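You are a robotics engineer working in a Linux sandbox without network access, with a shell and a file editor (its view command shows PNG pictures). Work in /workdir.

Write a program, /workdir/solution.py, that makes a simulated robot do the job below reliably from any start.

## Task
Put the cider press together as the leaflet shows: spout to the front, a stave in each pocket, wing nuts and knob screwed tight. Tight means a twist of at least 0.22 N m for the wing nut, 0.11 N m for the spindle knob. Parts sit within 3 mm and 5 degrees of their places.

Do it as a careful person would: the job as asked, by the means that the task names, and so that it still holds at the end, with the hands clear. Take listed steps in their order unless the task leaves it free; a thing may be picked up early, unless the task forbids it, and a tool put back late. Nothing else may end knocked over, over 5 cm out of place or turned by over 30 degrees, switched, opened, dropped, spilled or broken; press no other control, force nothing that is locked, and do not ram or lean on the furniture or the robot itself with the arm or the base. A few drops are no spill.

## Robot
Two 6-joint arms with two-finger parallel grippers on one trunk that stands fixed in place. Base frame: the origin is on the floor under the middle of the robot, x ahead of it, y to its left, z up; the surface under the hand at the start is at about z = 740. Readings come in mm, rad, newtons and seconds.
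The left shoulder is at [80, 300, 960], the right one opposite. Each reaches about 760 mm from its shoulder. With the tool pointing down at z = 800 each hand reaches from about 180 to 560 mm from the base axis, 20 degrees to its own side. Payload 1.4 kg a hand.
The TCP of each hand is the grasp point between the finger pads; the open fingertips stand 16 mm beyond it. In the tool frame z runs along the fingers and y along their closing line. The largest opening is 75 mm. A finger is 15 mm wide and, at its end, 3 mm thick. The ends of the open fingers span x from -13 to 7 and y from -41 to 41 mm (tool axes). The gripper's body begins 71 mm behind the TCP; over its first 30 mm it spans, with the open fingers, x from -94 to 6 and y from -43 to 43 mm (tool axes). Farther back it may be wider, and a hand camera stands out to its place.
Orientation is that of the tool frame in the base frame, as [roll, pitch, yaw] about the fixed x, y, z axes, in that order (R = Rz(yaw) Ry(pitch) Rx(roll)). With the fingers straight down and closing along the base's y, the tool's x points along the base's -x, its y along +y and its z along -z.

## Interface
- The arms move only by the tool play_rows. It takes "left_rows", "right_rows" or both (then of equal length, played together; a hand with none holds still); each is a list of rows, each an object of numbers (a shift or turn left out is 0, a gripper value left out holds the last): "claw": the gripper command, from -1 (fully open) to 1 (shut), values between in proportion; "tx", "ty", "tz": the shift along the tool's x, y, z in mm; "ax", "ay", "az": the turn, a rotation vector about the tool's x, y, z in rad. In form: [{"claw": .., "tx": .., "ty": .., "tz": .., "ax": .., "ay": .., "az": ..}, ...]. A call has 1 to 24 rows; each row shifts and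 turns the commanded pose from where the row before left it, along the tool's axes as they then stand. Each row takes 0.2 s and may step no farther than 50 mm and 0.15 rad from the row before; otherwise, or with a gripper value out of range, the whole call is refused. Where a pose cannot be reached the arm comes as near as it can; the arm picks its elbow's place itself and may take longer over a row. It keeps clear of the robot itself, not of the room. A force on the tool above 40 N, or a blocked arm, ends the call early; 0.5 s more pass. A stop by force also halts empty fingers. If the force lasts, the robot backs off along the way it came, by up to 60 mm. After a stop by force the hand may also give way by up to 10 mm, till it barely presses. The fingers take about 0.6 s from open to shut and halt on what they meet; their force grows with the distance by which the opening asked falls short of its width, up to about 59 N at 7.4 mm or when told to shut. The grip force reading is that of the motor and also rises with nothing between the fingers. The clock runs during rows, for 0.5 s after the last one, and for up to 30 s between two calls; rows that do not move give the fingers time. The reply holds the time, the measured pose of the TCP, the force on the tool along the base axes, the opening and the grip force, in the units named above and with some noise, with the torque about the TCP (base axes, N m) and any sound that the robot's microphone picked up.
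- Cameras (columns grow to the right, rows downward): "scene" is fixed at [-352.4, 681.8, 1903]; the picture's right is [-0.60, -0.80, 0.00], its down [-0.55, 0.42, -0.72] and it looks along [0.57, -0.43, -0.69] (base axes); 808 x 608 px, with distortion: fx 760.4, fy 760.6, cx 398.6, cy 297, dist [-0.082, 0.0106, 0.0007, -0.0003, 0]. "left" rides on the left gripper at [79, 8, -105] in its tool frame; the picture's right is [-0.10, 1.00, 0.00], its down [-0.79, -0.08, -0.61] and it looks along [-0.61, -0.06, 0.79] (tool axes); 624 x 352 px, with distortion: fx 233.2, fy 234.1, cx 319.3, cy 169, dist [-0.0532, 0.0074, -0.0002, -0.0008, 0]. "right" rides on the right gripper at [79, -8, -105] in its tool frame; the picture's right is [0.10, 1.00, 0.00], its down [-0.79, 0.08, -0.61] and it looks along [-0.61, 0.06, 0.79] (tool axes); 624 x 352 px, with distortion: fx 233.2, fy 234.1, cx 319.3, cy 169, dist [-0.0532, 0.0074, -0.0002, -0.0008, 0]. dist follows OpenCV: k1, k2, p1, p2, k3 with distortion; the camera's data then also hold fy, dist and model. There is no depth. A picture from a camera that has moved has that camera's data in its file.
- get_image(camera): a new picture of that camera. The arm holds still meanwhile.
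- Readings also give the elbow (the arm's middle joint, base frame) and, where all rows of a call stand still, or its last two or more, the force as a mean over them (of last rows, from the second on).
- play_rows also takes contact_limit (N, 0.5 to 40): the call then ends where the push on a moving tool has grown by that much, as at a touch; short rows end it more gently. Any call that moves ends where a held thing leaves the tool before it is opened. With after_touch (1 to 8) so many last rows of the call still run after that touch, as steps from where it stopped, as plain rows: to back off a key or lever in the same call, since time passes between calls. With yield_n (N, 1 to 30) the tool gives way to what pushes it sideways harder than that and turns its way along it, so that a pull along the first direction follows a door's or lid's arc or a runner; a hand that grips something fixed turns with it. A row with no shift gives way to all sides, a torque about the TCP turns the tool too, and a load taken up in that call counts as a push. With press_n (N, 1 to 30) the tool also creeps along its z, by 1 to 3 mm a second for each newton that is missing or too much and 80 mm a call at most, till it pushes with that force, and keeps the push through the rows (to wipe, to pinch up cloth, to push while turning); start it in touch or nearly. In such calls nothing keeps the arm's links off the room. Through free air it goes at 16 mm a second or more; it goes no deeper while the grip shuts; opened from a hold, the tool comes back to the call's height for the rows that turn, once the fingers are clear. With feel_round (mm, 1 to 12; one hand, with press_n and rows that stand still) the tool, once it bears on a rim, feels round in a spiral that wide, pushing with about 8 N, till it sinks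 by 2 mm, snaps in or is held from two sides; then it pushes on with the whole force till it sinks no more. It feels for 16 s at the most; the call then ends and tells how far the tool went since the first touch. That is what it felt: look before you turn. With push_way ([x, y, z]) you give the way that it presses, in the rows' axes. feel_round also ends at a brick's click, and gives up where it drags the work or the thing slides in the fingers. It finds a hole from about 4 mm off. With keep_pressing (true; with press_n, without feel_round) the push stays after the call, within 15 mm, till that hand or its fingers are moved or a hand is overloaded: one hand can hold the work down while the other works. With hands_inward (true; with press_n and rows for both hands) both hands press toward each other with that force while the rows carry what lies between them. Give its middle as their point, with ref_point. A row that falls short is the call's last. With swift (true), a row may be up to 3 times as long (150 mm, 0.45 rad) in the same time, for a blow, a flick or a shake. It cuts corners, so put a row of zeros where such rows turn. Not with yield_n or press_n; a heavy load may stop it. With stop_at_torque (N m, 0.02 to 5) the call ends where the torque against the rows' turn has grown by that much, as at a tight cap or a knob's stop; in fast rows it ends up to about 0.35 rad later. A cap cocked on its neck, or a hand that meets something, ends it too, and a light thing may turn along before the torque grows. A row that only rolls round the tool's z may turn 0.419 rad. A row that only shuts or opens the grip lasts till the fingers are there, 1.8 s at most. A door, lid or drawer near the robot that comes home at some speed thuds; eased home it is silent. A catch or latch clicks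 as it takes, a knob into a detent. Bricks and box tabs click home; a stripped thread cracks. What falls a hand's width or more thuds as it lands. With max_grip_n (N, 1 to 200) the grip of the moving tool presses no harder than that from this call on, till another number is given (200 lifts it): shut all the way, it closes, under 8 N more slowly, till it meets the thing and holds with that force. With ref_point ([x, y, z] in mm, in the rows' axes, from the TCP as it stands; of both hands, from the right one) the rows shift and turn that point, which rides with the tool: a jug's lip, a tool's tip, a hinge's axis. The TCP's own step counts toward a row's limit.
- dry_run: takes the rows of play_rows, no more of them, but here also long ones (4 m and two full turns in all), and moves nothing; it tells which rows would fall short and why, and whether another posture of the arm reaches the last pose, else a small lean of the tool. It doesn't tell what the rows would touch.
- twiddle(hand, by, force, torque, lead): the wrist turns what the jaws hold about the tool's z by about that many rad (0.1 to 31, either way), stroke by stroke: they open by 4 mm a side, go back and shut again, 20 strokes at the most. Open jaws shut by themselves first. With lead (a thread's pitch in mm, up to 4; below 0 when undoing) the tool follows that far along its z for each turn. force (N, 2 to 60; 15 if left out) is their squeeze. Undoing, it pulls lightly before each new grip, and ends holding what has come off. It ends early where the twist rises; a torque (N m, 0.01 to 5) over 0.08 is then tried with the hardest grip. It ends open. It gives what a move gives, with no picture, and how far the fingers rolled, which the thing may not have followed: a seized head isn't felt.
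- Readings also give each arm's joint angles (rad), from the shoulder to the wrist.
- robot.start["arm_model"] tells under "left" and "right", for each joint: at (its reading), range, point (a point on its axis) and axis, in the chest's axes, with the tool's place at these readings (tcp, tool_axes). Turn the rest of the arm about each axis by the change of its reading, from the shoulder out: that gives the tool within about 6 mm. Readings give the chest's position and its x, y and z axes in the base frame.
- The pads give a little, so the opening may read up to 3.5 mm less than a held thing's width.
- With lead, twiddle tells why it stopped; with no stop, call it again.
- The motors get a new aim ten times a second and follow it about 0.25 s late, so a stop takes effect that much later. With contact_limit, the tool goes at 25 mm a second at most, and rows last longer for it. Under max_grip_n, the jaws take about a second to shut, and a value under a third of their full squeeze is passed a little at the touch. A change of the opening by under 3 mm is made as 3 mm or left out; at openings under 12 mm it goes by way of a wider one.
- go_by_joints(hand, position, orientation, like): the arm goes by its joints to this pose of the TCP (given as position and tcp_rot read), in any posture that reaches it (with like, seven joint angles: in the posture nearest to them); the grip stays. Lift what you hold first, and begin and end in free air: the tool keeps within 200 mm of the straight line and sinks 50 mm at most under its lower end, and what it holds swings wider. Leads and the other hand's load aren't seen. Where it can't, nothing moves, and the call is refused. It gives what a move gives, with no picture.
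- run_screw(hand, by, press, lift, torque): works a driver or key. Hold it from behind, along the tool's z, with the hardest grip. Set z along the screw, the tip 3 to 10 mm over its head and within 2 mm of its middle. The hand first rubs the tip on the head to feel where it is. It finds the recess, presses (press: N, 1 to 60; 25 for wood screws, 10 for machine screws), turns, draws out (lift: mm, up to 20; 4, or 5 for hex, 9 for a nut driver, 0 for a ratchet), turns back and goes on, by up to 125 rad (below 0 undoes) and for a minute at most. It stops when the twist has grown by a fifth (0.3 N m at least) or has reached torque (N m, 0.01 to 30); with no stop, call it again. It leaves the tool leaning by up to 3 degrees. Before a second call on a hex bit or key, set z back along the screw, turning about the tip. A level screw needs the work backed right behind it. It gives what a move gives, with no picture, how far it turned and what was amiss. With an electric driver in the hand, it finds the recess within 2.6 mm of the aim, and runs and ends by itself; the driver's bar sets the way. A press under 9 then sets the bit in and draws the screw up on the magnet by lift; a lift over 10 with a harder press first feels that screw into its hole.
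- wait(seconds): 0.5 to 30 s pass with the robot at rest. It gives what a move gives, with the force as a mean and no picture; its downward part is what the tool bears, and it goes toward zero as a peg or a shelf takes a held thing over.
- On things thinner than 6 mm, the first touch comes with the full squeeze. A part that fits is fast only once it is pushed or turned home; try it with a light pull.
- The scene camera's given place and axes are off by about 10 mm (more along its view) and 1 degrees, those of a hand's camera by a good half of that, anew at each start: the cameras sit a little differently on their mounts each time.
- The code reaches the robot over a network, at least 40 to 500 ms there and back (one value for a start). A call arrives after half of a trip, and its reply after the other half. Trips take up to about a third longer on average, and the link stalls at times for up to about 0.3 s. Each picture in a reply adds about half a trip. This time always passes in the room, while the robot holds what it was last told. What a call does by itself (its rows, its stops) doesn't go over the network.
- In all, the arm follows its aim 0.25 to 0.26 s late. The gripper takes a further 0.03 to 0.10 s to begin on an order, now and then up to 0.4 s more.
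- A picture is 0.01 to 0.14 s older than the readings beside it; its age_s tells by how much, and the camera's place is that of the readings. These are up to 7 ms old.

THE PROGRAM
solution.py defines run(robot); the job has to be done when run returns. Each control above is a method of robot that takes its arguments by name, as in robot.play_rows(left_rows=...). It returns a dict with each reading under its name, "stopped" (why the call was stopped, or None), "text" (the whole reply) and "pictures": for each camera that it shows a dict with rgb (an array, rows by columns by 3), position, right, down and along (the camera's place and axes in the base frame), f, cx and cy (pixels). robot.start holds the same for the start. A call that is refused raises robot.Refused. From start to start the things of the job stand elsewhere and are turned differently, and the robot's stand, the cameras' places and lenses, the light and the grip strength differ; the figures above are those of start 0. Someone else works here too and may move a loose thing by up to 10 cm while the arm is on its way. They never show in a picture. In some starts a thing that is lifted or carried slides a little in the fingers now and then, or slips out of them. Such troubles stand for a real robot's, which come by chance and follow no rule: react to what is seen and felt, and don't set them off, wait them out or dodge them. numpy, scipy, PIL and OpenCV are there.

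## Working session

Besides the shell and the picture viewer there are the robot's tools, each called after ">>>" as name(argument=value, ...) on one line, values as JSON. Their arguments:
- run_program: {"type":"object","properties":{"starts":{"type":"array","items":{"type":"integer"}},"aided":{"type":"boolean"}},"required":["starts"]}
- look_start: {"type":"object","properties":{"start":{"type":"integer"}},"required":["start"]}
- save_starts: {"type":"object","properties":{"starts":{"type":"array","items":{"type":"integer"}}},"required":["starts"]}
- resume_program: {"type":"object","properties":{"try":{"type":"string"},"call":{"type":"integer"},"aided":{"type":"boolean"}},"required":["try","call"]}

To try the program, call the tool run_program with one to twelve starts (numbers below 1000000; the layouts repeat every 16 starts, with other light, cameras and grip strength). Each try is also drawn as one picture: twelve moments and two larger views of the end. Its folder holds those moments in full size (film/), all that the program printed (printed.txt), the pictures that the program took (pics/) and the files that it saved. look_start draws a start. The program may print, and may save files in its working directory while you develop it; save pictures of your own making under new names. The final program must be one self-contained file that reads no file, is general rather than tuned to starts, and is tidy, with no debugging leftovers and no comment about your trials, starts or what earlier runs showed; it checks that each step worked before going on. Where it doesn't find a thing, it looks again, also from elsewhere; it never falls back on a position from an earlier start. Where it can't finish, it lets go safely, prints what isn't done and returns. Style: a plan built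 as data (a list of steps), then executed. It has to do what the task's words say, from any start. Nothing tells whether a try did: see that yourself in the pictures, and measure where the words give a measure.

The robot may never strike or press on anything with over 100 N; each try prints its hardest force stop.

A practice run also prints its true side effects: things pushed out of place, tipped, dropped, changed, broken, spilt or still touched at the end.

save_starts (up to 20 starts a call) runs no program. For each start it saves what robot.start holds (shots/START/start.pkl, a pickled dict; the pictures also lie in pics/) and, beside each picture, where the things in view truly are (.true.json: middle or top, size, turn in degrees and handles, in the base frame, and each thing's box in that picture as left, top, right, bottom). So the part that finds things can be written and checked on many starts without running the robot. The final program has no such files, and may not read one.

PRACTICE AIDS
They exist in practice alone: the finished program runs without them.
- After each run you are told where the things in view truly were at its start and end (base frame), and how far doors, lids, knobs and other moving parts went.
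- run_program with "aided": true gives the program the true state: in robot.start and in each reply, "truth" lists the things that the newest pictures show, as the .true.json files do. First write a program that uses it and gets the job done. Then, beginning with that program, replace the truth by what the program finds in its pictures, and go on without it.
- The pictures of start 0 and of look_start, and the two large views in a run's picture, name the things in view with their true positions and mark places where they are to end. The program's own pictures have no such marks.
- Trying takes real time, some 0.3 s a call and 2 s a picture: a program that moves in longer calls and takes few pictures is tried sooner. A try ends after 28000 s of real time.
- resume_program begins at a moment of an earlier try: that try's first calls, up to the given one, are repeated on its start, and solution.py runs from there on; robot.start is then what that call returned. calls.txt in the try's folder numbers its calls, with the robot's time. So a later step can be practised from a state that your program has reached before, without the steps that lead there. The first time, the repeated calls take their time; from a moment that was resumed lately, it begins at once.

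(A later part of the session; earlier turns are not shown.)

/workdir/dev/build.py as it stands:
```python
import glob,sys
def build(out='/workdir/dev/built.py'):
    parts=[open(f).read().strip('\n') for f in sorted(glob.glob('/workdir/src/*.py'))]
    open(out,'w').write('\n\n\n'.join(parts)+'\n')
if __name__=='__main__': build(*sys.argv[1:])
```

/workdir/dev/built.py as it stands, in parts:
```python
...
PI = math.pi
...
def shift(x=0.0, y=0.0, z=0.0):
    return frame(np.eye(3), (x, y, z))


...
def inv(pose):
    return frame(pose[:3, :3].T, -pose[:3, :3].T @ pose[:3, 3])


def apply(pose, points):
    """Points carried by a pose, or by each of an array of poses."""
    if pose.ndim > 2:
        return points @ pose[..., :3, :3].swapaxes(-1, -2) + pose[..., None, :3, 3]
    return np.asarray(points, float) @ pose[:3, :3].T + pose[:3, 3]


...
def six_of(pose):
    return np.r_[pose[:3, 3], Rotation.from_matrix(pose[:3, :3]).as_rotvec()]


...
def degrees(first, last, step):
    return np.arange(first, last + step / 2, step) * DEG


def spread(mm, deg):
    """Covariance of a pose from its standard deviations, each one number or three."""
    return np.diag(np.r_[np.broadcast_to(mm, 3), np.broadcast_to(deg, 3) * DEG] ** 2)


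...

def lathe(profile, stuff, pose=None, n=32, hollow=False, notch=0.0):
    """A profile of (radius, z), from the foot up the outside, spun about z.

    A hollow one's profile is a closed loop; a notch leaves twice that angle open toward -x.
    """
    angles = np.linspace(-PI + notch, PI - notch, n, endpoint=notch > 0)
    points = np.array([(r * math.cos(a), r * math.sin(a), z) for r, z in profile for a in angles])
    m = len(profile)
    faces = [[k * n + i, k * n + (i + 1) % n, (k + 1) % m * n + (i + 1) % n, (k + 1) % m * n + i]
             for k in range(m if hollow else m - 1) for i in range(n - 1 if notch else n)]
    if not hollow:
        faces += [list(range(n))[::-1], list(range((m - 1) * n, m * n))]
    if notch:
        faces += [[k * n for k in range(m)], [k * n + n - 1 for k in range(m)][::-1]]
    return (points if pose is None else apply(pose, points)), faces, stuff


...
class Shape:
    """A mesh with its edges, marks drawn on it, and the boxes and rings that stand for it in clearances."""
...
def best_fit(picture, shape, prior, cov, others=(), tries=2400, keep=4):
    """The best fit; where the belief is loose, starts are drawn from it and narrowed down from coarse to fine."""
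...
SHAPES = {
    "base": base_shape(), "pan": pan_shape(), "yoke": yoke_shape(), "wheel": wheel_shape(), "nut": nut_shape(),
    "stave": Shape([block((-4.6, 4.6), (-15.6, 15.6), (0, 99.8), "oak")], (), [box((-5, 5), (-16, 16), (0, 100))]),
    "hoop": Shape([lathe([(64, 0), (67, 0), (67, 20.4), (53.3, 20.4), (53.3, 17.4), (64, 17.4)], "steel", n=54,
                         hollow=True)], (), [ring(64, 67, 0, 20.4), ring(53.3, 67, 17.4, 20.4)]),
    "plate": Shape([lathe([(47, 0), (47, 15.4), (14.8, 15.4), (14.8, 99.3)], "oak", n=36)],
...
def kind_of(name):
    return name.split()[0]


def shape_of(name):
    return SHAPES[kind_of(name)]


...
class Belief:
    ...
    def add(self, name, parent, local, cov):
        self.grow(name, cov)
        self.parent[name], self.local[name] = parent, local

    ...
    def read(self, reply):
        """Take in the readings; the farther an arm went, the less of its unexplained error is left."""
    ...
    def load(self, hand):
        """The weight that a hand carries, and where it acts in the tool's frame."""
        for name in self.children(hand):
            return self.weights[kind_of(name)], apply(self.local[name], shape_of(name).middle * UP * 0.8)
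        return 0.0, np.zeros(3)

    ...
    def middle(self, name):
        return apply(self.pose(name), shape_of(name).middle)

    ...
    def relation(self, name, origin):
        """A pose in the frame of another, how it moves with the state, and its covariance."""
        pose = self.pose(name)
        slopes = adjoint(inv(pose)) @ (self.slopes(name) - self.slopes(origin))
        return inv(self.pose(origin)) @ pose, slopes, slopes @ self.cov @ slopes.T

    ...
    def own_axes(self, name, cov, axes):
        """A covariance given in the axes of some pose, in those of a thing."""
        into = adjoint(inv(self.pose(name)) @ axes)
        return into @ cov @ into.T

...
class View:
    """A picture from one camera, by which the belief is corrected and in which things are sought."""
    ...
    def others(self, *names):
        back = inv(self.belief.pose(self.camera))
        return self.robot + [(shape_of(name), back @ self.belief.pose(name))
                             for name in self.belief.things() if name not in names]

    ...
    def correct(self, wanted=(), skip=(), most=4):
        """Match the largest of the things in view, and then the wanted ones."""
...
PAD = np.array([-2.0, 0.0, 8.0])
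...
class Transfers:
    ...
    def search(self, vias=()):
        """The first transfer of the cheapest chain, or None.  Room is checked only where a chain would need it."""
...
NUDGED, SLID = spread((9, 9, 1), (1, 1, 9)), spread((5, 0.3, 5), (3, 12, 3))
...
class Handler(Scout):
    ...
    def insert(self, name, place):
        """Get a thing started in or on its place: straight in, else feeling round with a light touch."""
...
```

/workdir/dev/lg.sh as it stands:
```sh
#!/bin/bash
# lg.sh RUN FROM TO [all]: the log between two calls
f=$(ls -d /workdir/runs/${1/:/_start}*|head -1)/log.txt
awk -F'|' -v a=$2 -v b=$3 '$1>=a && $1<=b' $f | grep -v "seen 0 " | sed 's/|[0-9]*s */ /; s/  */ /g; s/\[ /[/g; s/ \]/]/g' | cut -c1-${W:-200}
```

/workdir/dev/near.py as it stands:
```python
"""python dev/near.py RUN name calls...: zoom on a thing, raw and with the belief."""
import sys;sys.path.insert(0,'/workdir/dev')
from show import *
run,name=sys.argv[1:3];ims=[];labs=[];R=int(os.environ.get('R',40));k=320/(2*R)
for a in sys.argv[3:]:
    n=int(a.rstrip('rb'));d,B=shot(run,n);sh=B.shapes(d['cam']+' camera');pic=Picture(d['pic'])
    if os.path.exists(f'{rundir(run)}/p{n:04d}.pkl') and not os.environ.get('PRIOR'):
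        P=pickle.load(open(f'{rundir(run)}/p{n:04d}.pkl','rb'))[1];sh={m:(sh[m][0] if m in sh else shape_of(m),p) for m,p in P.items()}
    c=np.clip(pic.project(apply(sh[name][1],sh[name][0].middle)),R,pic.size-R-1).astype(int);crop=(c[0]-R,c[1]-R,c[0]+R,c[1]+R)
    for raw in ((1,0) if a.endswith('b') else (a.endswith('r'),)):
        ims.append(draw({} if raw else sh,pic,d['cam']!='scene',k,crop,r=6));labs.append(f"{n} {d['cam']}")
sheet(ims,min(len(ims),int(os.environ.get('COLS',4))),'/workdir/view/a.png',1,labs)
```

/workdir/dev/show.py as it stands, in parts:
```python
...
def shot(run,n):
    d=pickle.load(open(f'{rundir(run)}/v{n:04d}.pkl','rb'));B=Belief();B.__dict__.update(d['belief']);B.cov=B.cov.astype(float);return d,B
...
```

```bash
cd /workdir; cat > dev/t44.py <<'E'
import sys;sys.path.insert(0,'/workdir/dev')
from built import *
import pickle,glob
np.set_printoptions(precision=1,suppress=True,linewidth=190)
D=sum((pickle.load(open(f,'rb')) for f in sorted(glob.glob('/tmp/b?.pkl'))),[])
def dist(n,a,b):
    p=np.r_[[(0,0,0)],[(0,0,2*shape_of(n).middle[2])],[(0,shape_of(n).points[:,1].max(),0)]] if kind_of(n) in('stave','yoke','pan','plate') else np.zeros((1,3))
    return np.linalg.norm(apply(a,p)-apply(b,p),axis=1).max()
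def sc(f,c):return (f['sup']-c)*f['seen']/math.sqrt(1+f['seen']/60)-.25*f['sur']
for kind in sys.argv[1:]:
  for own in (True,False):
    E=[d for d in D if kind_of(d['n'])==kind and d['own']==own and not (d['run']=='038:20' and kind=='yoke')]
    if not E:continue
    e=np.array([[dist(d['n'],d['null'][0]['pose'],d['prior']),dist(d['n'],d['null'][1]['pose'],d['prior']),dist(d['n'],d['slid'][1]['pose'],d['prior']),d['null'][0]['sup'],d['null'][0]['seen'],d['null'][0]['sur']] for d in E])
    print(kind,'own' if own else 'other',len(E),'tight err',np.percentile(e[:,0],(50,90,100)),'loose err',np.percentile(e[:,1],(50,90,100)),'slid err',np.percentile(e[:,2],(50,90)),'sup',np.percentile(e[:,3]*100,(5,50)),'seen',np.percentile(e[:,4],(5,50)),'sur',np.percentile(e[:,5],(50,95)))
    for lab,g in (('dsup',lambda p:100*(p[1]['sup']-p[0]['sup'])),('sc.45',lambda p:sc(p[1],.45)-sc(p[0],.45)),('sc.25',lambda p:sc(p[1],.25)-sc(p[0],.25)),('sc.6',lambda p:sc(p[1],.6)-sc(p[0],.6))):
        a=np.array([g(d['null']) for d in E])[e[:,1]>2];b=np.array([g(d['slid']) for d in E]);good=e[:,2]<2
        t=a.max() if len(a) else 0
        print('   ',lab,'false(%d) top'%len(a),np.sort(a)[::-1][:6],'| true(%d)'%good.sum(),np.percentile(b[good],(10,25,50,75)) if good.any() else '','| wrong(%d) top'%(~good).sum(),np.sort(b[~good])[::-1][:5])
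E
python dev/t44.py stave pan hoop plate yoke wheel nut washer knob | grep -v "sc.25\|sc.6"
```

```text
stave own 324 tight err [1.5 2.5 6.3] loose err [ 4.  12.4 38.6] slid err [ 4.6 15.9] sup [53.5 69.5] seen [ 60.1 115.6] sur [ 5.4 19.2]
    dsup false(259) top [26.7 20.7 19.3 19.3 17.4 17.3] | true(58) [ 1.6  3.9  7.8 15.8] | wrong(266) top [72.5 45.8 39.9 39.1 35.5]
    sc.45 false(259) top [15.3 14.3 13.7 13.  12.3 11. ] | true(58) [ 3.1  4.9  7.3 12. ] | wrong(266) top [25.2 24.1 23.6 22.  21.6]
stave other 120 tight err [1.3 2.2 5.7] loose err [ 2.8  7.1 23. ] slid err [2.7 8.2] sup [16.4 72.1] seen [28.3 79.8] sur [ 3.4 14.8]
    dsup false(78) top [68.5 49.1 17.8 17.5 11.9 11.6] | true(39) [ 0.5  2.1  6.  42.1] | wrong(81) top [76.4 67.5 60.  57.5 56. ]
    sc.45 false(78) top [31.  15.2 14.8 10.8  9.3  7.6] | true(39) [ 2.   4.   5.9 20.8] | wrong(81) top [52.4 40.8 32.5 31.5 30.8]
pan own 33 tight err [4.2 5.3 6.5] loose err [4.2 5.6 7.7] slid err [4.2 5.7] sup [52.2 63. ] seen [1374.2 1595.8] sur [18.3 35.8]
    dsup false(27) top [10.3  6.7  0.4  0.3  0.3  0.3] | true(6) [ 0.3  0.3 13.2 38.3] | wrong(27) top [44.4 41.8 39.4 31.8 25.5]
    sc.45 false(27) top [31.3 23.   9.8  9.6  8.9  7.5] | true(6) [ 14.4  16.7  55.6 117.6] | wrong(27) top [147.3 127.9 126.7 105.7  91.2]
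pan other 11 tight err [5.2 6.  8.1] loose err [5.2 7.1 8.4] slid err [5.3 7.1] sup [53.9 64.7] seen [233.9 287.8] sur [18.4 25.8]
    dsup false(11) top [1.1 0.5 0.4 0.4 0.3 0.3] | true(1) [-0.3 -0.3 -0.3 -0.3] | wrong(10) top [53.6 35.4 31.4 30.8 27.3]
    sc.45 false(11) top [13.1  6.2  5.9  5.8  5.8  5.3] | true(1) [5.1 5.1 5.1 5.1] | wrong(10) top [70.8 60.5 57.7 51.  44.1]
hoop own 30 tight err [2.3 4.9 6.3] loose err [2.7 5.  6.6] slid err [2.7 5. ] sup [59.4 67. ] seen [522.7 605.5] sur [12.2 54.4]
    dsup false(25) top [2.4 1.8 1.7 1.4 1.  0.7] | true(6) [-0.3  0.6  1.1  8.7] | wrong(24) top [46.8 45.4 32.7 28.5 27.8]
    sc.45 false(25) top [14.1 13.9 12.9  8.6  8.6  8.2] | true(6) [ 6.4  9.2 13.2 26.1] | wrong(24) top [89.6 75.2 64.5 56.6 55.7]
hoop other 1 tight err [2.2 2.2 2.2] loose err [2.8 2.8 2.8] slid err [2.6 2.6] sup [87.6 87.6] seen [103.5 103.5] sur [6.6 6.6]
    dsup false(1) top [-1.6] | true(0)  | wrong(1) top [54.]
    sc.45 false(1) top [1.7] | true(0)  | wrong(1) top [37.1]
plate own 61 tight err [1.3 2.6 4.2] loose err [1.9 3.2 8.3] slid err [1.6 3.2] sup [44.1 68.6] seen [226.3 291.8] sur [ 5.3 12.4]
    dsup false(28) top [32.5 27.  25.9 25.1 15.   1.1] | true(40) [ 0.2  0.5  1.5 31.4] | wrong(21) top [44.7 42.7 34.2 28.  26.2]
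    sc.45 false(28) top [38.9 30.7 29.6 29.6 18.7  3.4] | true(40) [ 4.4  8.7 17.5 43. ] | wrong(21) top [50.2 49.6 43.8 43.3 31.4]
plate other 1 tight err [2.3 2.3 2.3] loose err [3.4 3.4 3.4] slid err [2.7 2.7] sup [68.1 68.1] seen [98.7 98.7] sur [8.7 8.7]
    dsup false(1) top [2.1] | true(0)  | wrong(1) top [2.9]
    sc.45 false(1) top [3.1] | true(0)  | wrong(1) top [6.9]
yoke own 35 tight err [0.8 1.4 5.9] loose err [0.9 4.3 6.6] slid err [0.9 6.2] sup [59.1 72.2] seen [208.4 395.4] sur [ 2.3 31.1]
    dsup false(4) top [ 2.1  0.9 -0.2 -0.4] | true(30) [ 0.1  0.2  7.7 32.8] | wrong(5) top [43.1  9.2  4.3 -1.1 -8.1]
    sc.45 false(4) top [14.4 14.   4.6  1.7] | true(30) [ 5.9  9.6 23.1 58.4] | wrong(5) top [67.7 20.8  2.4 -0.5 -5.8]
yoke other 7 tight err [1.3 3.2 3.2] loose err [1.4 4.6 6. ] slid err [1.5 4.6] sup [37.7 72.7] seen [218.  313.8] sur [ 2.5 11.3]
    dsup false(3) top [44.4  0.7  0.2] | true(4) [44.5 45.3 47.7 50. ] | wrong(3) top [60.9  0.8  0.7]
    sc.45 false(3) top [58.   3.2  1.7] | true(4) [49.7 54.6 60.1 63.2] | wrong(3) top [76.7 24.2  6.8]
wheel own 12 tight err [0.6 1.3 1.4] loose err [0.6 1.4 1.5] slid err [0.6 1.4] sup [55.4 71. ] seen [274.  416.4] sur [ 3.5 13.2]
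    dsup false(0) top [] | true(12) [ 5.7 27.3 35.7 38.5] | wrong(0) top []
    sc.45 false(0) top [] | true(12) [34.6 43.3 53.1 60.3] | wrong(0) top []
wheel other 4 tight err [1.1 1.6 1.7] loose err [1.4 1.6 1.6] slid err [1.7 1.9] sup [46.9 50.9] seen [159.8 168.9] sur [2.2 5.7]
    dsup false(0) top [] | true(4) [ 5.6 13.1 19.9 23.4] | wrong(0) top []
    sc.45 false(0) top [] | true(4) [ 9.9 13.3 18.3 23.2] | wrong(0) top []
nut own 17 tight err [1.1 1.5 1.6] loose err [1.7 2.3 2.9] slid err [1.6 2.4] sup [58.9 62.9] seen [102.6 121.9] sur [ 8.4 49.6]
    dsup false(4) top [3.  1.  0.8 0.6] | true(14) [ 1.7  2.4  6.  47. ] | wrong(3) top [51.   6.9  3.3]
    sc.45 false(4) top [2.4 1.8 1.5 1.3] | true(14) [ 5.2  6.1 12.1 32.1] | wrong(3) top [38.6 18.4  4.6]
nut other 5 tight err [0.8 1.  1.2] loose err [1.1 1.5 1.7] slid err [1.1 1.2] sup [61.6 65.6] seen [43.8 53.9] sur [ 4.9 14.3]
    dsup false(0) top [] | true(5) [ 3.   8.9 22.8 43.1] | wrong(0) top []
    sc.45 false(0) top [] | true(5) [ 7.7 13.5 14.4 16.9] | wrong(0) top []
washer own 33 tight err [0.6 1.1 1.5] loose err [2.9 7.7 9.7] slid err [2.4 6.7] sup [62.5 73.3] seen [57.3 63.4] sur [ 4.1 17. ]
    dsup false(23) top [23.5  8.6  6.9  5.4  5.3  4.2] | true(12) [ 1.8  3.7 26.2 45.2] | wrong(21) top [53.9 47.6 47.  46.7 42.7]
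    sc.45 false(23) top [5.8 5.5 4.9 4.7 2.8 2. ] | true(12) [ 7.3 10.  13.2 21.7] | wrong(21) top [26.7 24.6 21.1 21.1 20. ]
washer other 11 tight err [1.  2.  2.3] loose err [16.9 22.5 22.6] slid err [ 6.4 20.2] sup [ 0.  61.7] seen [4.6 7.2] sur [1.7 5.8]
    dsup false(9) top [75.3 73.5 11.8 11.4  8.2  0.9] | true(3) [21.1 42.5 78.3 83.4] | wrong(8) top [81.8 75.6 74.7 68.  42.4]
    sc.45 false(9) top [ 5.8  4.9  1.7  0.5  0.5 -0.4] | true(3) [2.4 3.1 4.3 4.5] | wrong(8) top [7.3 4.7 2.9 2.7 2.6]
knob own 8 tight err [1.  1.2 1.2] loose err [ 1.9  7.5 10.3] slid err [ 1.7 11.2] sup [19.4 86.5] seen [31.3 33.7] sur [ 6.8 11.9]
    dsup false(3) top [ 2.4  1.2 -8.5] | true(6) [29.5 55.  68.7 73. ] | wrong(2) top [28.1 -2.7]
    sc.45 false(3) top [ 2.1 -1.8 -4.8] | true(6) [10.2 16.6 21.  22.6] | wrong(2) top [ 1.6 -0.4]
knob other 2 tight err [0.9 1.4 1.5] loose err [1.3 1.5 1.5] slid err [1.2 1.4] sup [66.3 71.3] seen [21.2 25. ] sur [5.  6.9]
    dsup false(0) top [] | true(2) [ 4.6  6.2  8.8 11.4] | wrong(0) top []
    sc.45 false(0) top [] | true(2) [5.  5.2 5.4 5.7] | wrong(0) top []
```

```bash
cd /workdir; cat > dev/t45.py <<'E'
exec(open('/workdir/dev/t44.py').read().split('for kind in')[0])
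for kind in sys.argv[1:]:
 for own in (True,False):
  for w in sorted({d['w'] for d in D if kind_of(d['n'])==kind}):
    E=[d for d in D if kind_of(d['n'])==kind and d['own']==own and d['w']==w]
    if not E:continue
    for j,lab in enumerate(('tight','loose')):
        # displacement in pad frame
        X=np.array([six_of(shift(*-PAD)@d['null'][j]['pose']@inv(d['prior'])@shift(*PAD)) for d in E]);X[:,3:]/=DEG
        print(kind,'own' if own else 'oth','w',w,len(E),lab,'med',np.median(X,0),'mad',1.48*np.median(np.abs(X-np.median(X,0)),0))
E
python dev/t45.py stave plate washer yoke; R=70 PRIOR=1 python dev/near.py 038:18 "stave 5" 82b 90b 142b 149b
```

```text
stave own w 10 249 tight med [-0.4 -0.   0.3  0.  -0.3 -0. ] mad [0.5 0.2 0.5 0.6 0.5 0.8]
stave own w 10 249 loose med [-0.7 -0.1  0.9  0.4  0.1  0.5] mad [2.2 0.4 3.3 1.  1.8 1.5]
stave own w 32 75 tight med [-0.5  0.1 -0.1 -0.2 -0.1  0.1] mad [0.5 0.2 0.3 0.4 1.1 0.2]
stave own w 32 75 loose med [-1.2  0.   0.8 -0.2  0.2  0.1] mad [1.2 0.3 1.4 0.8 1.2 0.5]
stave oth w 10 93 tight med [-0.5  0.   0.  -0.   0.1 -0. ] mad [0.7 0.2 0.8 0.2 0.4 0.3]
stave oth w 10 93 loose med [-0.9  0.   0.1 -0.   0.2  0. ] mad [0.9 0.1 1.5 1.4 0.6 1.5]
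stave oth w 32 27 tight med [-0.7  0.1 -0.1 -0.1  0.   0.1] mad [0.7 0.2 0.7 0.6 0.5 0.9]
stave oth w 32 27 loose med [-0.8  0.1 -0.3 -0.2  0.2  0.2] mad [0.7 0.1 0.9 1.9 0.9 1.4]
plate own w 29.6 61 tight med [-0.8 -0.2 -0.4 -0.   0.6 -0. ] mad [0.4 0.4 0.5 0.1 0.6 0.1]
plate own w 29.6 61 loose med [-0.9 -0.2 -0.3 -0.2  0.8 -0.3] mad [0.5 0.4 0.7 0.7 0.7 1.6]
plate oth w 29.6 1 tight med [-2.2 -0.2 -0.6 -0.1  0.5  0.2] mad [0. 0. 0. 0. 0. 0.]
plate oth w 29.6 1 loose med [-2.4 -0.  -0.5  1.9  0.4  1.7] mad [0. 0. 0. 0. 0. 0.]
washer own w 25 33 tight med [-0.2 -0.1  0.   0.1  0.2 -0. ] mad [0.4 0.6 0.2 0.1 1.  0.1]
washer own w 25 33 loose med [-1.2 -0.2  2.2  0.2 -0.7  0.2] mad [1.9 0.3 3.4 0.5 2.7 0.8]
washer oth w 25 11 tight med [ 0.   0.   0.6  0.  -0.   0. ] mad [0.3 0.  0.9 0.2 0.3 0.1]
washer oth w 25 11 loose med [ 0.   0.   4.5  2.4  0.1 -1.8] mad [9.9 0.1 7.  2.8 5.  0.8]
yoke own w 22 4 tight med [-0.2  0.4 -0.1  0.1 -0.2 -0. ] mad [0.1 0.  0.2 0.  0.3 0. ]
yoke own w 22 4 loose med [-0.3  0.4  0.   0.1 -0.2 -0. ] mad [0.2 0.  0.4 0.  0.3 0. ]
yoke own w 25.5 2 tight med [ 0.1 -0.2 -0.5  0.4  0.1 -0. ] mad [0.  0.1 0.2 0.1 0.  0. ]
yoke own w 25.5 2 loose med [ 0.1 -0.2 -0.5  0.4  0.1 -0. ] mad [0.  0.1 0.2 0.1 0.  0. ]
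yoke own w 26.8 14 tight med [-0.4  0.3 -0.1  0.1  0.1 -0.1] mad [0.3 0.3 0.5 0.2 0.2 0.1]
yoke own w 26.8 14 loose med [-0.4  0.3  0.2  0.1  0.2 -0.1] mad [0.4 0.2 0.9 0.2 0.2 0.1]
yoke own w 33.6 16 tight med [ 0.2 -0.  -0.2  0.1 -0.1 -0.1] mad [0.3 0.1 0.5 0.1 0.2 0.1]
yoke own w 33.6 16 loose med [ 0.2 -0.  -0.2  0.1 -0.1 -0.1] mad [0.3 0.1 0.5 0.1 0.1 0.1]
yoke own w 9.6 2 tight med [ 0.2  1.1 -0.3 -0.3 -0.2 -0. ] mad [0.1 0.3 0.1 0.  0.  0.3]
yoke own w 9.6 2 loose med [ 0.2  1.2 -0.5 -0.2 -0.1 -0.1] mad [0.2 0.3 0.5 0.  0.  0.3]
yoke oth w 26.8 3 tight med [ 0.2  0.2  0.9 -0.  -0.   0.1] mad [0.8 0.  0.3 0.2 0.8 0.3]
yoke oth w 26.8 3 loose med [ 0.1  0.4  0.9  0.  -0.   0.1] mad [0.9 0.  0.5 0.3 1.  0.2]
yoke oth w 33.6 4 tight med [-0.3  0.1  0.4  0.1  0.  -0.4] mad [0.4 0.1 0.6 0.3 0.3 0.4]
yoke oth w 33.6 4 loose med [-0.3 -0.1  0.4  0.4 -0.2 -0.5] mad [0.4 0.1 0.6 0.2 0.2 0.3]Traceback (most recent call last):
  File "/workdir/dev/near.py", line 6, in <module>
    n=int(a.rstrip('rb'));d,B=shot(run,n);sh=B.shapes(d['cam']+' camera');pic=Picture(d['pic'])
                              ~~~~^^^^^^^
  File "/workdir/dev/show.py", line 8, in shot
    d=pickle.load(open(f'{rundir(run)}/v{n:04d}.pkl','rb'));B=Belief();B.__dict__.update(d['belief']);B.cov=B.cov.astype(float);return d,B
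                  ~~~~^^^^^^^^^^^^^^^^^^^^^^^^^^^^^^^^^^^^
FileNotFoundError: [Errno 2] No such file or directory: '/workdir/runs/038_start18/v0082.pkl'
```

```bash
cd /workdir; W=150 dev/lg.sh 038:18 75 104 | grep "stave 5\|PUT\|off\|doubt"; ls runs/038_start18/v00[789]*.pkl runs/038_start18/v01[345]*.pkl | xargs -n1 basename | tr '\n' ' '
```

```text
75 FETCH stave 5 left w 32 tilt 20 at [356.5 416.3 745.9]
78 L stave 5 ok sup 0.85 seen 48 sur 5 [-0.7 0.5 -0.7] [1. 0.6 -0.6]
80 L stave 5 ok sup 0.82 seen 56 sur 4 [-1. 1. -0.7] [0.6 0.7 0.5]
84 L stave 5 ok sup 0.78 seen 63 sur 3 [-0.9 1.2 -0.6] [0.5 0.5 0.3]
84 PUT stave 5 pan [42.9 36. 3.2] yaw -140 tilt 20 drop 0
90 L stave 5 ok sup 0.51 seen 62 sur 2 [0.7 -0.5 -0.2] [-0.2 -0.3 0.4]
92 L stave 5 ok sup 0.56 seen 61 sur 2 [0.2 -0.5 -1.2] [-0.1 0. -0.]
92 doubt 0.55 weight 0.22
94 R stave 5 NO sup 0.44 seen 83 sur 15 [1.4 -0.3 1.1] [0. -0.1 0.7]
95 off stave 5 [-0.5 2.8 20.5] [0.6 0.1 -0.]
96 off stave 5 [0.7 -1.5 20.] [-0.2 -0.1 -0.2]
97 off stave 5 [0.6 -0.9 21.1] [-0.1 -0.1 -0.2]
98 off stave 5 [-0.2 1.3 16.8] [0.5 0.1 0.2]
99 off stave 5 [1.1 0.9 10.] [0.1 -0.3 0.1]
99 off stave 5 [1.1 0.9 10.] [0.1 -0.3 0.1]
100 off stave 5 [0.7 1.7 2.1] [0.4 -0.2 0.1]
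100 off stave 5 [0.7 1.7 2.1] [0.4 -0.2 0.1]
104 L stave 5 ok sup 0.54 seen 52 sur 1 [0.1 0.5 0.2] [0.1 0.3 -0.7]
104 off stave 5 [0.1 0.4 0.] [0. 0.3 -0.6]
v0074.pkl v0078.pkl v0080.pkl v0084.pkl v0090.pkl v0092.pkl v0094.pkl v0134.pkl v0137.pkl v0139.pkl v0144.pkl v0147.pkl v0149.pkl v0151.pkl 
```

```bash
cd /workdir; R=60 PRIOR=1 python dev/near.py 038:18 "stave 5" 80b 84b 90b 94b; cp view/a.png view/b.png; R=60 PRIOR=1 python dev/near.py 038:18 "stave 7" 139b 144b 149b 151b; python - <<'E'
import cv2,numpy as np
a,b=cv2.imread('/workdir/view/b.png'),cv2.imread('/workdir/view/a.png');cv2.imwrite('/workdir/view/a.png',np.vstack([a,b]))
E
```

```text
(no output)
```

View /workdir/view/a.png

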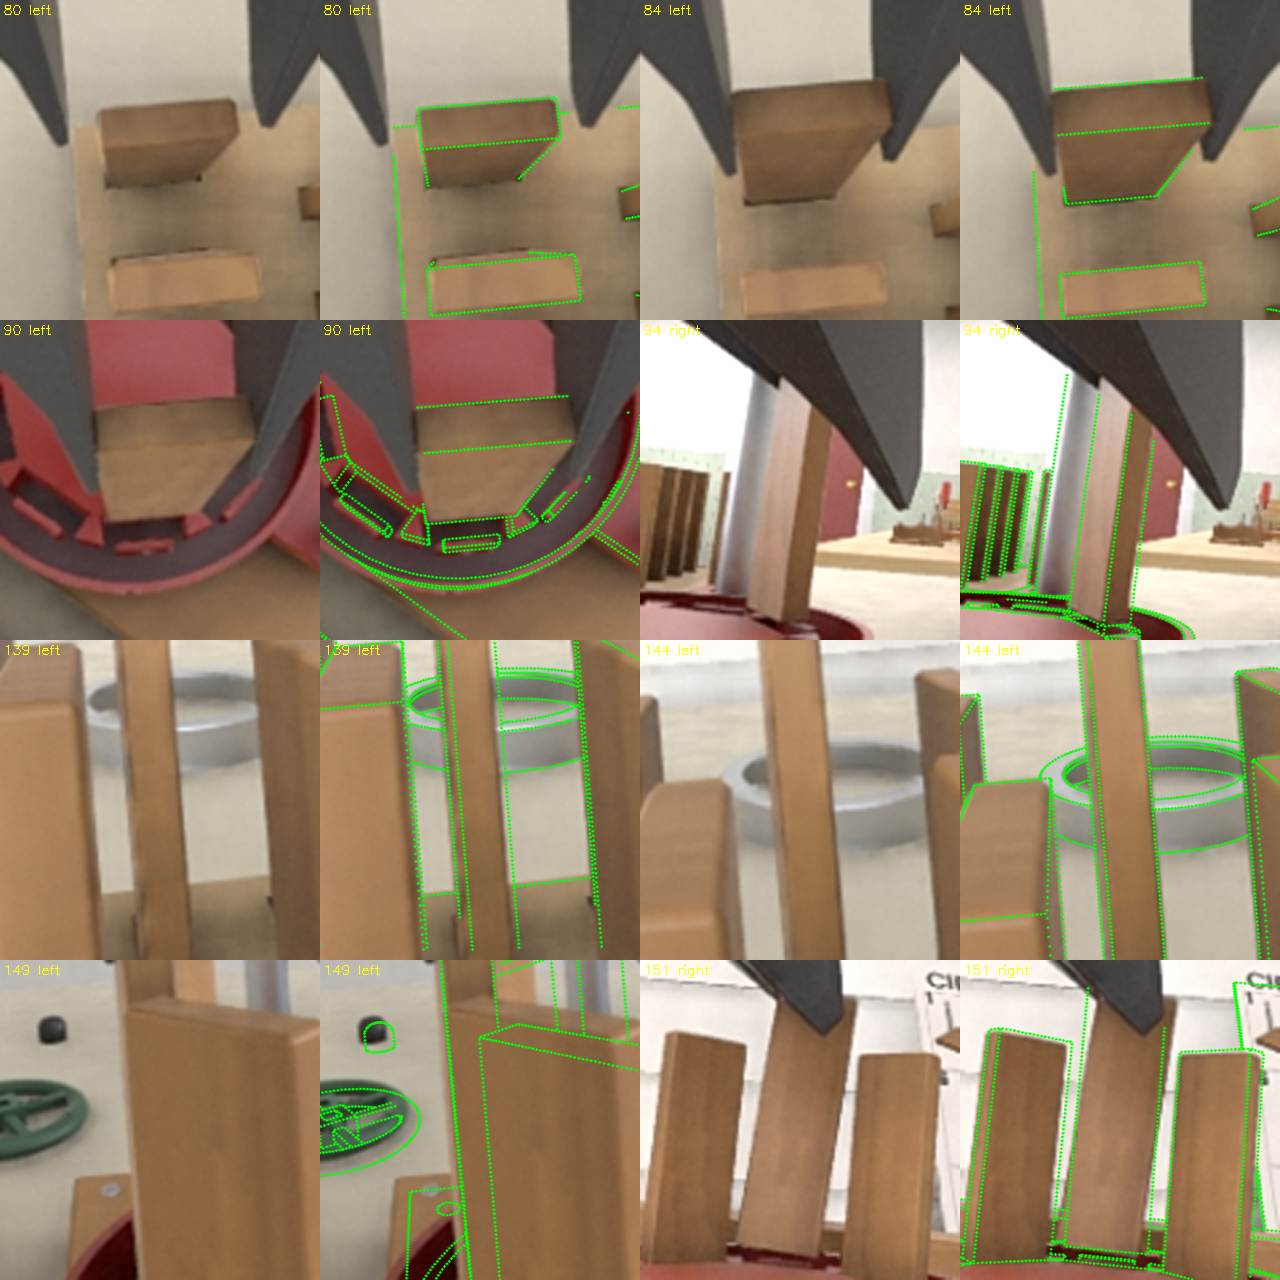

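```bash
cd /workdir; python - <<'E'
p='src/b_mesh.py';s=open(p).read()
s=s.replace('''def lathe(profile''','''def rounded_block(half_x, half_y, height, radius, stuff):
    """An upright block with all its edges rounded."""
    quarter = degrees(0, 90, 45)
    levels = [(radius * (1 - math.cos(a)), radius * math.sin(a)) for a in quarter]
    levels += [(height - z, out) for z, out in levels[::-1]]
    corners = [(np.multiply(signs, (half_x - radius, half_y - radius)), k * PI / 2 + a)
               for k, signs in enumerate(((1, 1), (-1, 1), (-1, -1), (1, -1))) for a in quarter]
    points = np.array([(*corner + max(out, 0.01) * np.array([math.cos(a), math.sin(a)]), z)
                       for z, out in levels for corner, a in corners])
    n, m = len(corners), len(levels)
    faces = [[k * n + i, k * n + (i + 1) % n, (k + 1) * n + (i + 1) % n, (k + 1) * n + i]
             for k in range(m - 1) for i in range(n)]
    return points, faces + [list(range(n))[::-1], list(range((m - 1) * n, m * n))], stuff


def lathe(profile''')
open(p,'w').write(s)
E
python dev/build.py; cat > dev/t46.py <<'E'
"""Which stave model fits held staves best."""
import sys,re,glob;sys.path.insert(0,'/workdir/dev')
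from show import *
import built
np.set_printoptions(precision=2,suppress=True,linewidth=190)
cv2.setNumThreads(1)
D=sum((pickle.load(open(f,'rb')) for f in sorted(glob.glob('/tmp/b?.pkl'))),[])
E=[d for d in D if kind_of(d['n'])=='stave' and d['run'][:3]=='038'][::3]
V=[]
for e in E:
    d,B=shot(e['run'],e['k']);n=e['n'];h=B.parent[n];pads=B.pose(h)@shift(*PAD);B.local[n]=e['prior']
    B.add(n,h,e['prior'],B.own_axes(n,spread((.7,.25,.7),(.5,.8,.5)),pads));v=View(B,d['cam'],d['pic'])
    if d['cam']!=h:v.correct((),[n],4)
    pose,_,cov=B.relation(n,v.camera);V.append((e,v.picture,pose,cov,B.own_axes(n,SLID,pads),v.others(n),inv(pads)@B.pose(v.camera)))
for m in eval(sys.argv[1]):
    S=SHAPES['stave'] if m is None else Shape([rounded_block(*m,'oak')])
    R=[]
    for e,pic,pose,cov,sl,oth,cam in V:
        a=best_fit(pic,S,pose,cov,oth);b=best_fit(pic,S,pose,cov+sl,oth)
        if a.seen<8 or b.seen<8:continue
        ft=lambda f:np.linalg.norm(f.pose[:3,3]-pose[:3,3])
        sc=lambda f:(f.support-.45)*f.seen/math.sqrt(1+f.seen/60)-.25*f.surprise
        R.append((e['own'],a.support,a.surprise,ft(a),ft(b),sc(b)-sc(a),*six_of(cam@a.pose@inv(cam@pose))[:3]))
    R=np.array(R)
    for o in (1,0):
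        r=R[R[:,0]==o];print(m,'own' if o else 'oth',len(r),'sup,sur,tight,loose,gain,xyz',np.median(r[:,1:],0),'90%',np.percentile(r[:,3:6],90,axis=0),flush=True)
E
(OMP_NUM_THREADS=1 python dev/t46.py "[None,(5,16,100,1.0),(5,16,100,1.6)]" & OMP_NUM_THREADS=1 python dev/t46.py "[(5,16,100,2.2),(4.8,15.8,100,1.3),(4.6,15.6,100,1.0)]" >/tmp/o2; wait; cat /tmp/o2)
```

```text
Shell command timed out.
Tool interaction exceeded 880.0 seconds.
```

```bash

```

```text
(no output)
```

```bash
cd /workdir; free -m; ps aux --sort=-rss | head -5 | cut -c1-160; cat /tmp/o2; grep -c rounded_block dev/built.py
```

```text
               total        used        free      shared  buff/cache   available
Mem:            3984         269        3805          13          66        3714
Swap:              0           0           0
USER       PID %CPU %MEM    VSZ   RSS TTY      STAT START   TIME COMMAND
root         1  0.3  0.3  66812 12724 ?        S<Ll 13:07   1:52 /process_api --firecracker-init --addr 0.0.0.0:2024 --max-ws-buffer-size 32768 --block-local-co
agent     9467  0.0  0.1   7112  4240 ?        R    22:14   0:00 ps aux --sort=-rss
agent     9453  0.0  0.1   5392  4228 ?        Ss   22:14   0:00 bash /dev/fd/3
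1
```

```bash
cd /workdir; cat > dev/t46.py <<'E'
"""Which stave model fits held staves best."""
import sys,re,glob;sys.path.insert(0,'/workdir/dev')
from show import *
np.set_printoptions(precision=2,suppress=True,linewidth=190)
cv2.setNumThreads(1)
D=sum((pickle.load(open(f,'rb')) for f in sorted(glob.glob('/tmp/b?.pkl'))),[])
E=[d for d in D if kind_of(d['n'])=='stave' and d['run'][:3]=='038'][::3]
M=eval(sys.argv[1]);SS=[SHAPES['stave'] if m is None else Shape([rounded_block(*m,'oak')]) for m in M];RR=[[] for m in M]
for e in E:
    d,B=shot(e['run'],e['k']);n=e['n'];h=B.parent[n];pads=B.pose(h)@shift(*PAD);B.local[n]=e['prior']
    B.add(n,h,e['prior'],B.own_axes(n,spread((.7,.25,.7),(.5,.8,.5)),pads));v=View(B,d['cam'],d['pic'])
    if d['cam']!=h:v.correct((),[n],4)
    pose,_,cov=B.relation(n,v.camera);pic,sl,oth,cam=v.picture,B.own_axes(n,SLID,pads),v.others(n),inv(pads)@B.pose(v.camera)
    for S,R in zip(SS,RR):
        a=best_fit(pic,S,pose,cov,oth);b=best_fit(pic,S,pose,cov+sl,oth)
        if a.seen<8 or b.seen<8:continue
        ft=lambda f:np.linalg.norm(f.pose[:3,3]-pose[:3,3])
        sc=lambda f:(f.support-.45)*f.seen/math.sqrt(1+f.seen/60)-.25*f.surprise
        R.append((e['own'],a.support,a.surprise,ft(a),ft(b),sc(b)-sc(a),*six_of(cam@a.pose@inv(cam@pose))[:3]))
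for m,R in zip(M,RR):
    R=np.array(R)
    for o in (1,0):
        r=R[R[:,0]==o];print(m,'own' if o else 'oth',len(r),'sup,sur,tight,loose,gain,xyz',np.median(r[:,1:],0),'90%',np.percentile(r[:,3:6],90,axis=0),flush=True)
E
ulimit -v 2500000; export OMP_NUM_THREADS=1; (timeout 500 python dev/t46.py "[None,(5,16,100,1.0),(5,16,100,1.6)]" & timeout 500 python dev/t46.py "[(5,16,100,2.2),(4.8,15.8,100,1.3),(4.6,15.6,100,1.0)]" >/tmp/o2; wait; cat /tmp/o2)
```

```text
None own 89 sup,sur,tight,loose,gain,xyz [ 0.67  4.86  1.47  3.17  1.95 -0.44  0.02  0.28] 90% [ 2.33 11.29  6.76]
None oth 28 sup,sur,tight,loose,gain,xyz [ 0.7   2.62  1.07  2.47  1.   -0.54  0.02 -0.22] 90% [1.82 7.84 6.25]
(5, 16, 100, 1.0) own 89 sup,sur,tight,loose,gain,xyz [ 0.64  4.66  1.34  3.55  2.55 -0.6   0.04  0.32] 90% [ 2.72 17.64 10.51]
(5, 16, 100, 1.0) oth 28 sup,sur,tight,loose,gain,xyz [ 0.64  3.61  1.15  3.22  1.95 -0.59  0.07 -0.22] 90% [2.02 8.96 7.71]
(5, 16, 100, 1.6) own 89 sup,sur,tight,loose,gain,xyz [ 0.65  4.02  1.06  2.61  2.35 -0.47 -0.01 -0.07] 90% [ 2.8  13.42  8.43]
(5, 16, 100, 1.6) oth 28 sup,sur,tight,loose,gain,xyz [ 0.65  3.31  1.09  2.49  1.43 -0.48  0.04 -0.13] 90% [ 2.06 12.5   6.75]
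(5, 16, 100, 2.2) own 89 sup,sur,tight,loose,gain,xyz [ 0.64  3.86  1.06  2.39  1.94 -0.2  -0.02 -0.48] 90% [ 2.48 12.54  8.  ]
(5, 16, 100, 2.2) oth 28 sup,sur,tight,loose,gain,xyz [ 0.65  2.98  1.12  2.59  1.49 -0.4   0.   -0.14] 90% [ 1.79 13.32  6.13]
(4.8, 15.8, 100, 1.3) own 89 sup,sur,tight,loose,gain,xyz [ 0.64  3.92  1.01  2.41  1.99 -0.18 -0.   -0.2 ] 90% [ 2.81 11.58  9.41]
(4.8, 15.8, 100, 1.3) oth 28 sup,sur,tight,loose,gain,xyz [ 0.65  3.03  1.07  2.33  1.75 -0.51  0.02 -0.17] 90% [ 1.83 13.8   6.15]
(4.6, 15.6, 100, 1.0) own 89 sup,sur,tight,loose,gain,xyz [ 0.63  5.04  1.1   2.86  2.55  0.06 -0.01 -0.34] 90% [ 2.74 11.61  8.59]
(4.6, 15.6, 100, 1.0) oth 28 sup,sur,tight,loose,gain,xyz [ 0.65  3.2   1.13  2.38  1.55 -0.59 -0.03 -0.32] 90% [ 1.97 12.96  5.84]
```

```bash
cd /workdir; python - <<'E'
import re
p='src/b_mesh.py';s=open(p).read()
a=s.index('def rounded_block');b=s.index('def lathe(profile')
open(p,'w').write(s[:a]+s[b:])
import glob,collections
W=collections.defaultdict(list)
for f in sorted(glob.glob('runs/03[78]*/log.txt')):
    cur=None
    for l in open(f):
        m=re.search(r'FETCH (\w+).* w ([\d.]+)',l)
        if m:cur=m.groups();ws=[]
        m=re.search(r' w([\d.]+)',l)
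        if m and cur and 'play' in l:ws.append(float(m.group(1)))
        if 'PUT' in l and cur:W[cur].append(ws[-1]);cur=None
for k,v in sorted(W.items()):print(k,len(v),min(v),max(v))
E
grep -h "play" runs/03[78]*/log.txt | sed 's/.* w[0-9.]* *//' | sed 's/[0-9.]\+/N/g' | sort | uniq -c | sort -rn | cut -c1-220 | head -20; grep -h " w0\.\| w-" runs/03[78]*/log.txt | sed 's/.* \(w[-0-9.]*\).*/\1/' | sort | uniq -c
```

```text
('hoop', '13.7') 10 12.4 14.0
('knob', '26') 3 25.6 25.8
('nut', '45') 6 43.4 44.5
('pan', '3') 11 2.8 3.1
('plate', '29.6') 12 29.0 29.2
('stave', '10') 67 8.8 9.2
('stave', '32') 23 30.8 31.3
('washer', '25') 11 22.8 23.8
('wheel', '33.4') 2 33.0 33.1
('wheel', '7') 2 7.4 7.4
('yoke', '22') 2 21.1 21.4
('yoke', '25.5') 1 25.9 25.9
('yoke', '26.8') 6 25.2 25.5
('yoke', '33.6') 6 33.6 33.9
('yoke', '9.6') 1 9.4 9.4
   4436 
     24 stops so far: N
     10 stopped in row N (left hand): the torque grew by the amount asked; the commanded pose is now the measured one
      7 stopped in row N (right hand): the torque grew by the amount asked; the commanded pose is now the measured one
      4 the left forearm leant on something, up to N N stops so far: N
      1 the left forearm leant on something, up to N N
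      1 stopped in row N (right hand): the held thing left the tool; the commanded pose is now the measured one
      1 as blocked; the commanded pose is now the measured one
     17 w0.0
```

```bash
cd /workdir; python dev/build.py; export OMP_NUM_THREADS=1; ulimit -v 2000000; (ONLY="pan yoke wheel" timeout 550 python dev/t18.py 2 6 12 13 1 & ONLY="pan yoke wheel" timeout 550 python dev/t18.py 5 9 4 > /tmp/o2; wait; cat /tmp/o2)
```

```text
2:  yo:rw22t50c8>> pa:rw3t25c5 yo:lw27t50c6 wh:rw7t15c26> wh:rw7t10c25> wh:rw7t10c25> wh:rw7t10c25> wh:rw7t10c25> FAIL17(the wheel does not get t) 38s
6:  FAIL0(no grip takes the yoke t) FAIL12(no grip takes the yoke t) wh:rw7t20c27> wh:rw33t0c23> wh:rw33t0c23> wh:rw33t0c23> wh:rw33t0c23> FAIL17(the wheel does not get t) 40s
12:  pa:rw3t35c3 yo:rw22t70c29> yo:rw27t45c3 wh:rw7t15c24> wh:rw7t15c24> wh:rw7t15c24> wh:rw7t15c24> wh:rw7t15c24> FAIL17(the wheel does not get t) 34s
13:  yo:lw27t48c8> pa:rw3t40c5 yo:lw27t40c2 wh:rw7t25c30> wh:rw33t0c24> wh:rw33t0c24> wh:rw33t0c24> wh:rw33t0c24> FAIL17(the wheel does not get t) 25s
1:  pa:rw3t15c3 yo:rw26Lt35c43/20> yo:rw27t30c3/60 wh:rw33t30c7 11s
5:  yo:lw27t61c14/65> FAIL0(no grip takes the pan to) FAIL12(no grip takes the yoke t) [drag r t35 90] [drag r t35 90] [drag r t25 90] [drag l t25 90] [drag l t25 90] wh:lw7t45c2 41s
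9:  yo:rw27t54c10> pa:rw3t35c4 yo:rw27t50c3 [drag r t25 90] [drag r t25 90] [drag r t25 90] [drag r t25 90] [drag r t25 90] [drag l t30 90] [drag r t25 90] wh:lw7t45c2 69s
4:  yo:rw10t62c8/65>> pa:rw3t25c3 yo:rw22t60c31>> yo:rw22t60c31>> yo:rw22t60c31>> yo:rw22t60c31>> yo:rw22t60c31>> FAIL12(the yoke does not get to) wh:rw7t20c28> wh:rw7t30c9 86s
```

```bash
cd /workdir; f=$(grep -l "held thing left" runs/03[78]*/log.txt); echo $f; n=$(grep "held thing left" $f | cut -d'|' -f1); r=$(echo $f | sed 's/runs.\([0-9]*\)_start\([0-9]*\).*/\1:\2/'); W=190 dev/lg.sh $r $((n-22)) $((n+2)) | grep -v " ok sup" ; cat dev/why.py | head -30
```

```text
runs/038_start18/log.txt
741 play 1 r [491.5 46.8 1033.3] F[-1.2 -1. -1.5] T[0.04, -0.03, 0.01] w25.5
741 off knob [0.1 -0.4 8.] [0.1 -0.3 0.]
742 play 6 r [490.9 47. 1026.6] F[1.3 0.7 3.3] T[-0.05, 0.06, -0.02] w25.5
743 play 10 r [483.4 52.7 1026.5] F[-7.5 -5.8 -1.3] T[0.02, -0.24, 0.06] w25.5
744 play 5 r [485. 51.4 1028.2] F[-1.2 -0.8 -3.4] T[0.17, 0.0, 0.01] w25.5
745 play 1 r [485.3 50.9 1028.3] F[3.5 4.7 3.6] T[-0.25, 0.11, -0.04] w25.5
746 play 1 r [485.2 50.6 1026.9] F[-0.2 0.4 -0.5] T[-0.03, -0.03, 0.0] w37.5
747 play 4 r [470.1 39.2 1072.4] F[0. 0.1 -0.9] T[0.02, -0.05, -0.01] w37.5
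748 R base NO sup 0.34 seen 13 sur 1 [0. 0.2 0.1] [0. -0. 0.]
748 off knob [0. 0.1 2.4] [0.4 -1.7 -46.5]
749 play 15 l [290.6 346.6 1090.4] F[2.6 0.9 2.] T[-0.02, 0.02, -0.05] w75.0
749 travel right
750 play 7 r [473.7 33.9 1059.4] F[0. 0.5 -0.7] T[0.02, 0.01, 0.01] w40.7
751 R base NO sup 0.00 seen 3 sur -1
752 play 4 r [486.7 47.4 1032.4] F[0. -0.5 1.4] T[-0.04, 0.05, 0.03] w40.7
754 play 7 r [496.2 49.1 1029.5] F[-7.9 -2.2 -3.8] T[-0.01, -0.01, -0.03] w40.7
755 play 1 r [495.1 47.3 1016.4] F[-12. -4. -1.9] T[0.29, -0.21, 0.0] w26.0
756 play 14 {'stop_at_torque': 0.11} r [481.1 56.1 1018.] F[3.3 2.4 0.7] T[0.21, 0.23, 0.06] w25.8
757 play 1 r [483.1 55.7 1022.6] F[-1.8 -3.6 -2.5] T[0.06, 0.01, 0.05] w39.8
759 play 24 r [471.6 57.2 1008.8] F[0.4 -2.5 -0.8] T[-0.13, -0.03, 0.13] w40.7
760 play 1 r [469.5 64.4 1010.9] F[3.4 2.4 0.2] T[-0.28, 0.03, 0.18] w22.5
761 play 24 {'stop_at_torque': 0.11} r [469.2 63.9 1010.5] F[8.8 11.5 3.4] T[-0.58, 0.16, 0.31] w22.3
762 play 2 r [451.9 58.2 1008.8] F[-0.8 6.1 3.7] T[0.03, -0.07, 0.06] w0.0
762 twist 208.11 lag [-0.9 11.7 -21.5 12.8 1. 6.9]
763 play 3 r [452.8 31.4 1002.7] F[1. 0.8 1.1] T[0.06, 0.03, 0.06] w0.0 stopped in row 1 (right hand): the held thing left the tool; the commanded pose is now the measured one
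763 twist 208.22 lag [1. 12.6 -22.3 14.5 1. 14.9]
764 play 3 r [452.6 35.4 1001.1] F[-0.1 -1.4 1.4] T[0.0, 0.04, 0.01] w0.0
764 twist 213.90 lag [0.4 11.4 -19.2 16.3 0.2 10.8]
765 play 1 r [455.7 44.7 1006.4] F[-0.8 0.5 0.7] T[0.28, -0.51, 0.45] w25.3
import sys;sys.path.insert(0,'dev')
from t18 import *
np.set_printoptions(precision=2)
def why(B,n,goals,more=(),top=2):
    T=Transfers(B,n,goals,more);T.places=T.places[:1]+T.goals;C=T.rough_costs(T.places);G=len(T.grips)
    print(n,'at',B.pose(n)[:3,3].round(),'rise',T.places[0].rise,'goal',(B.pose(goals[0].parent)@goals[0].pose)[:3,3].round(),'grips',G,'reach start',np.isfinite(C[0]).reshape(2,-1).sum(1),'goal',np.isfinite(C[1:]).any(0).reshape(2,-1).sum(1),'both',(np.isfinite(C[0])&np.isfinite(C[1:]).any(0)).reshape(2,-1).sum(1))
    for lab,rows in (('start',[0]),('goal',range(1,len(C)))):
        e=np.array([(r,c) for r in rows for c in np.flatnonzero(np.isfinite(C[r]))])
        if not len(e):continue
        e=e[np.random.default_rng(0).permutation(len(e))[:900]];cl=np.concatenate([T.clearances(*x.T) for x in np.array_split(e,10) if len(x)])
        tilts=sorted({('lr'[c//G],T.grips[c%G].width,round(math.degrees(math.acos(min(1,-(B.pose(T.places[r].parent)@T.places[r].pose@T.grips[c%G].pose)[2,2]))))) for (r,c),x in zip(e,cl) if x>0})
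        print(' ',lab,'ok',(cl>0).sum(),'of',len(cl),[(k,[x[2] for x in v][::max(1,len(v)-1)]) for k,v in ((k,list(v)) for k,v in itertools.groupby(tilts,lambda x:x[:2]))])
        for k in np.argsort(-cl)[:top if not tilts else 0]:
            r,c=e[k];g=T.grips[c%G];room=T.rooms[c//G];poses,shut,wide=T.stations(as_array([T.places[r]]),g.pose[None]);res=[]
            for nm,tools,o in (('shut',shut,g.width),('wide',wide,g.opening)):
                for j,tool in enumerate(tools):
                    pts,need=hand_points(o);pts=np.r_[pts,LIMBS[5].cloud(13)-WRIST_TO_TCP];need=np.r_[need,np.full(len(pts)-len(need),4)];W=apply(tool[0],pts);d=room.distances(W)-need;i=d.argmin();res.append((round(float(d[i]),1),nm,j,pts[i].round().tolist(),(W[i]-B.pose('base')[:3,3]).round().tolist()))
            print('    %.1f'%cl[k],HANDS[c//G],'w',g.width,'toolz',shut[0][0][:3,2].round(2),'drop',T.places[r].drop,min(res))
if __name__=='__main__':
    for a in sys.argv[1:]:
        s,k=a.split(':');print('==',a)
        if k=='a':B=load(int(s));why(B,'yoke',spare_places(B,'yoke'))
        else:
            if int(k)>9: import t18;t18.pocket_order=lambda B,n,st:list(st.seats)
            why(*plan(int(s),['none'],int(k)))
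```

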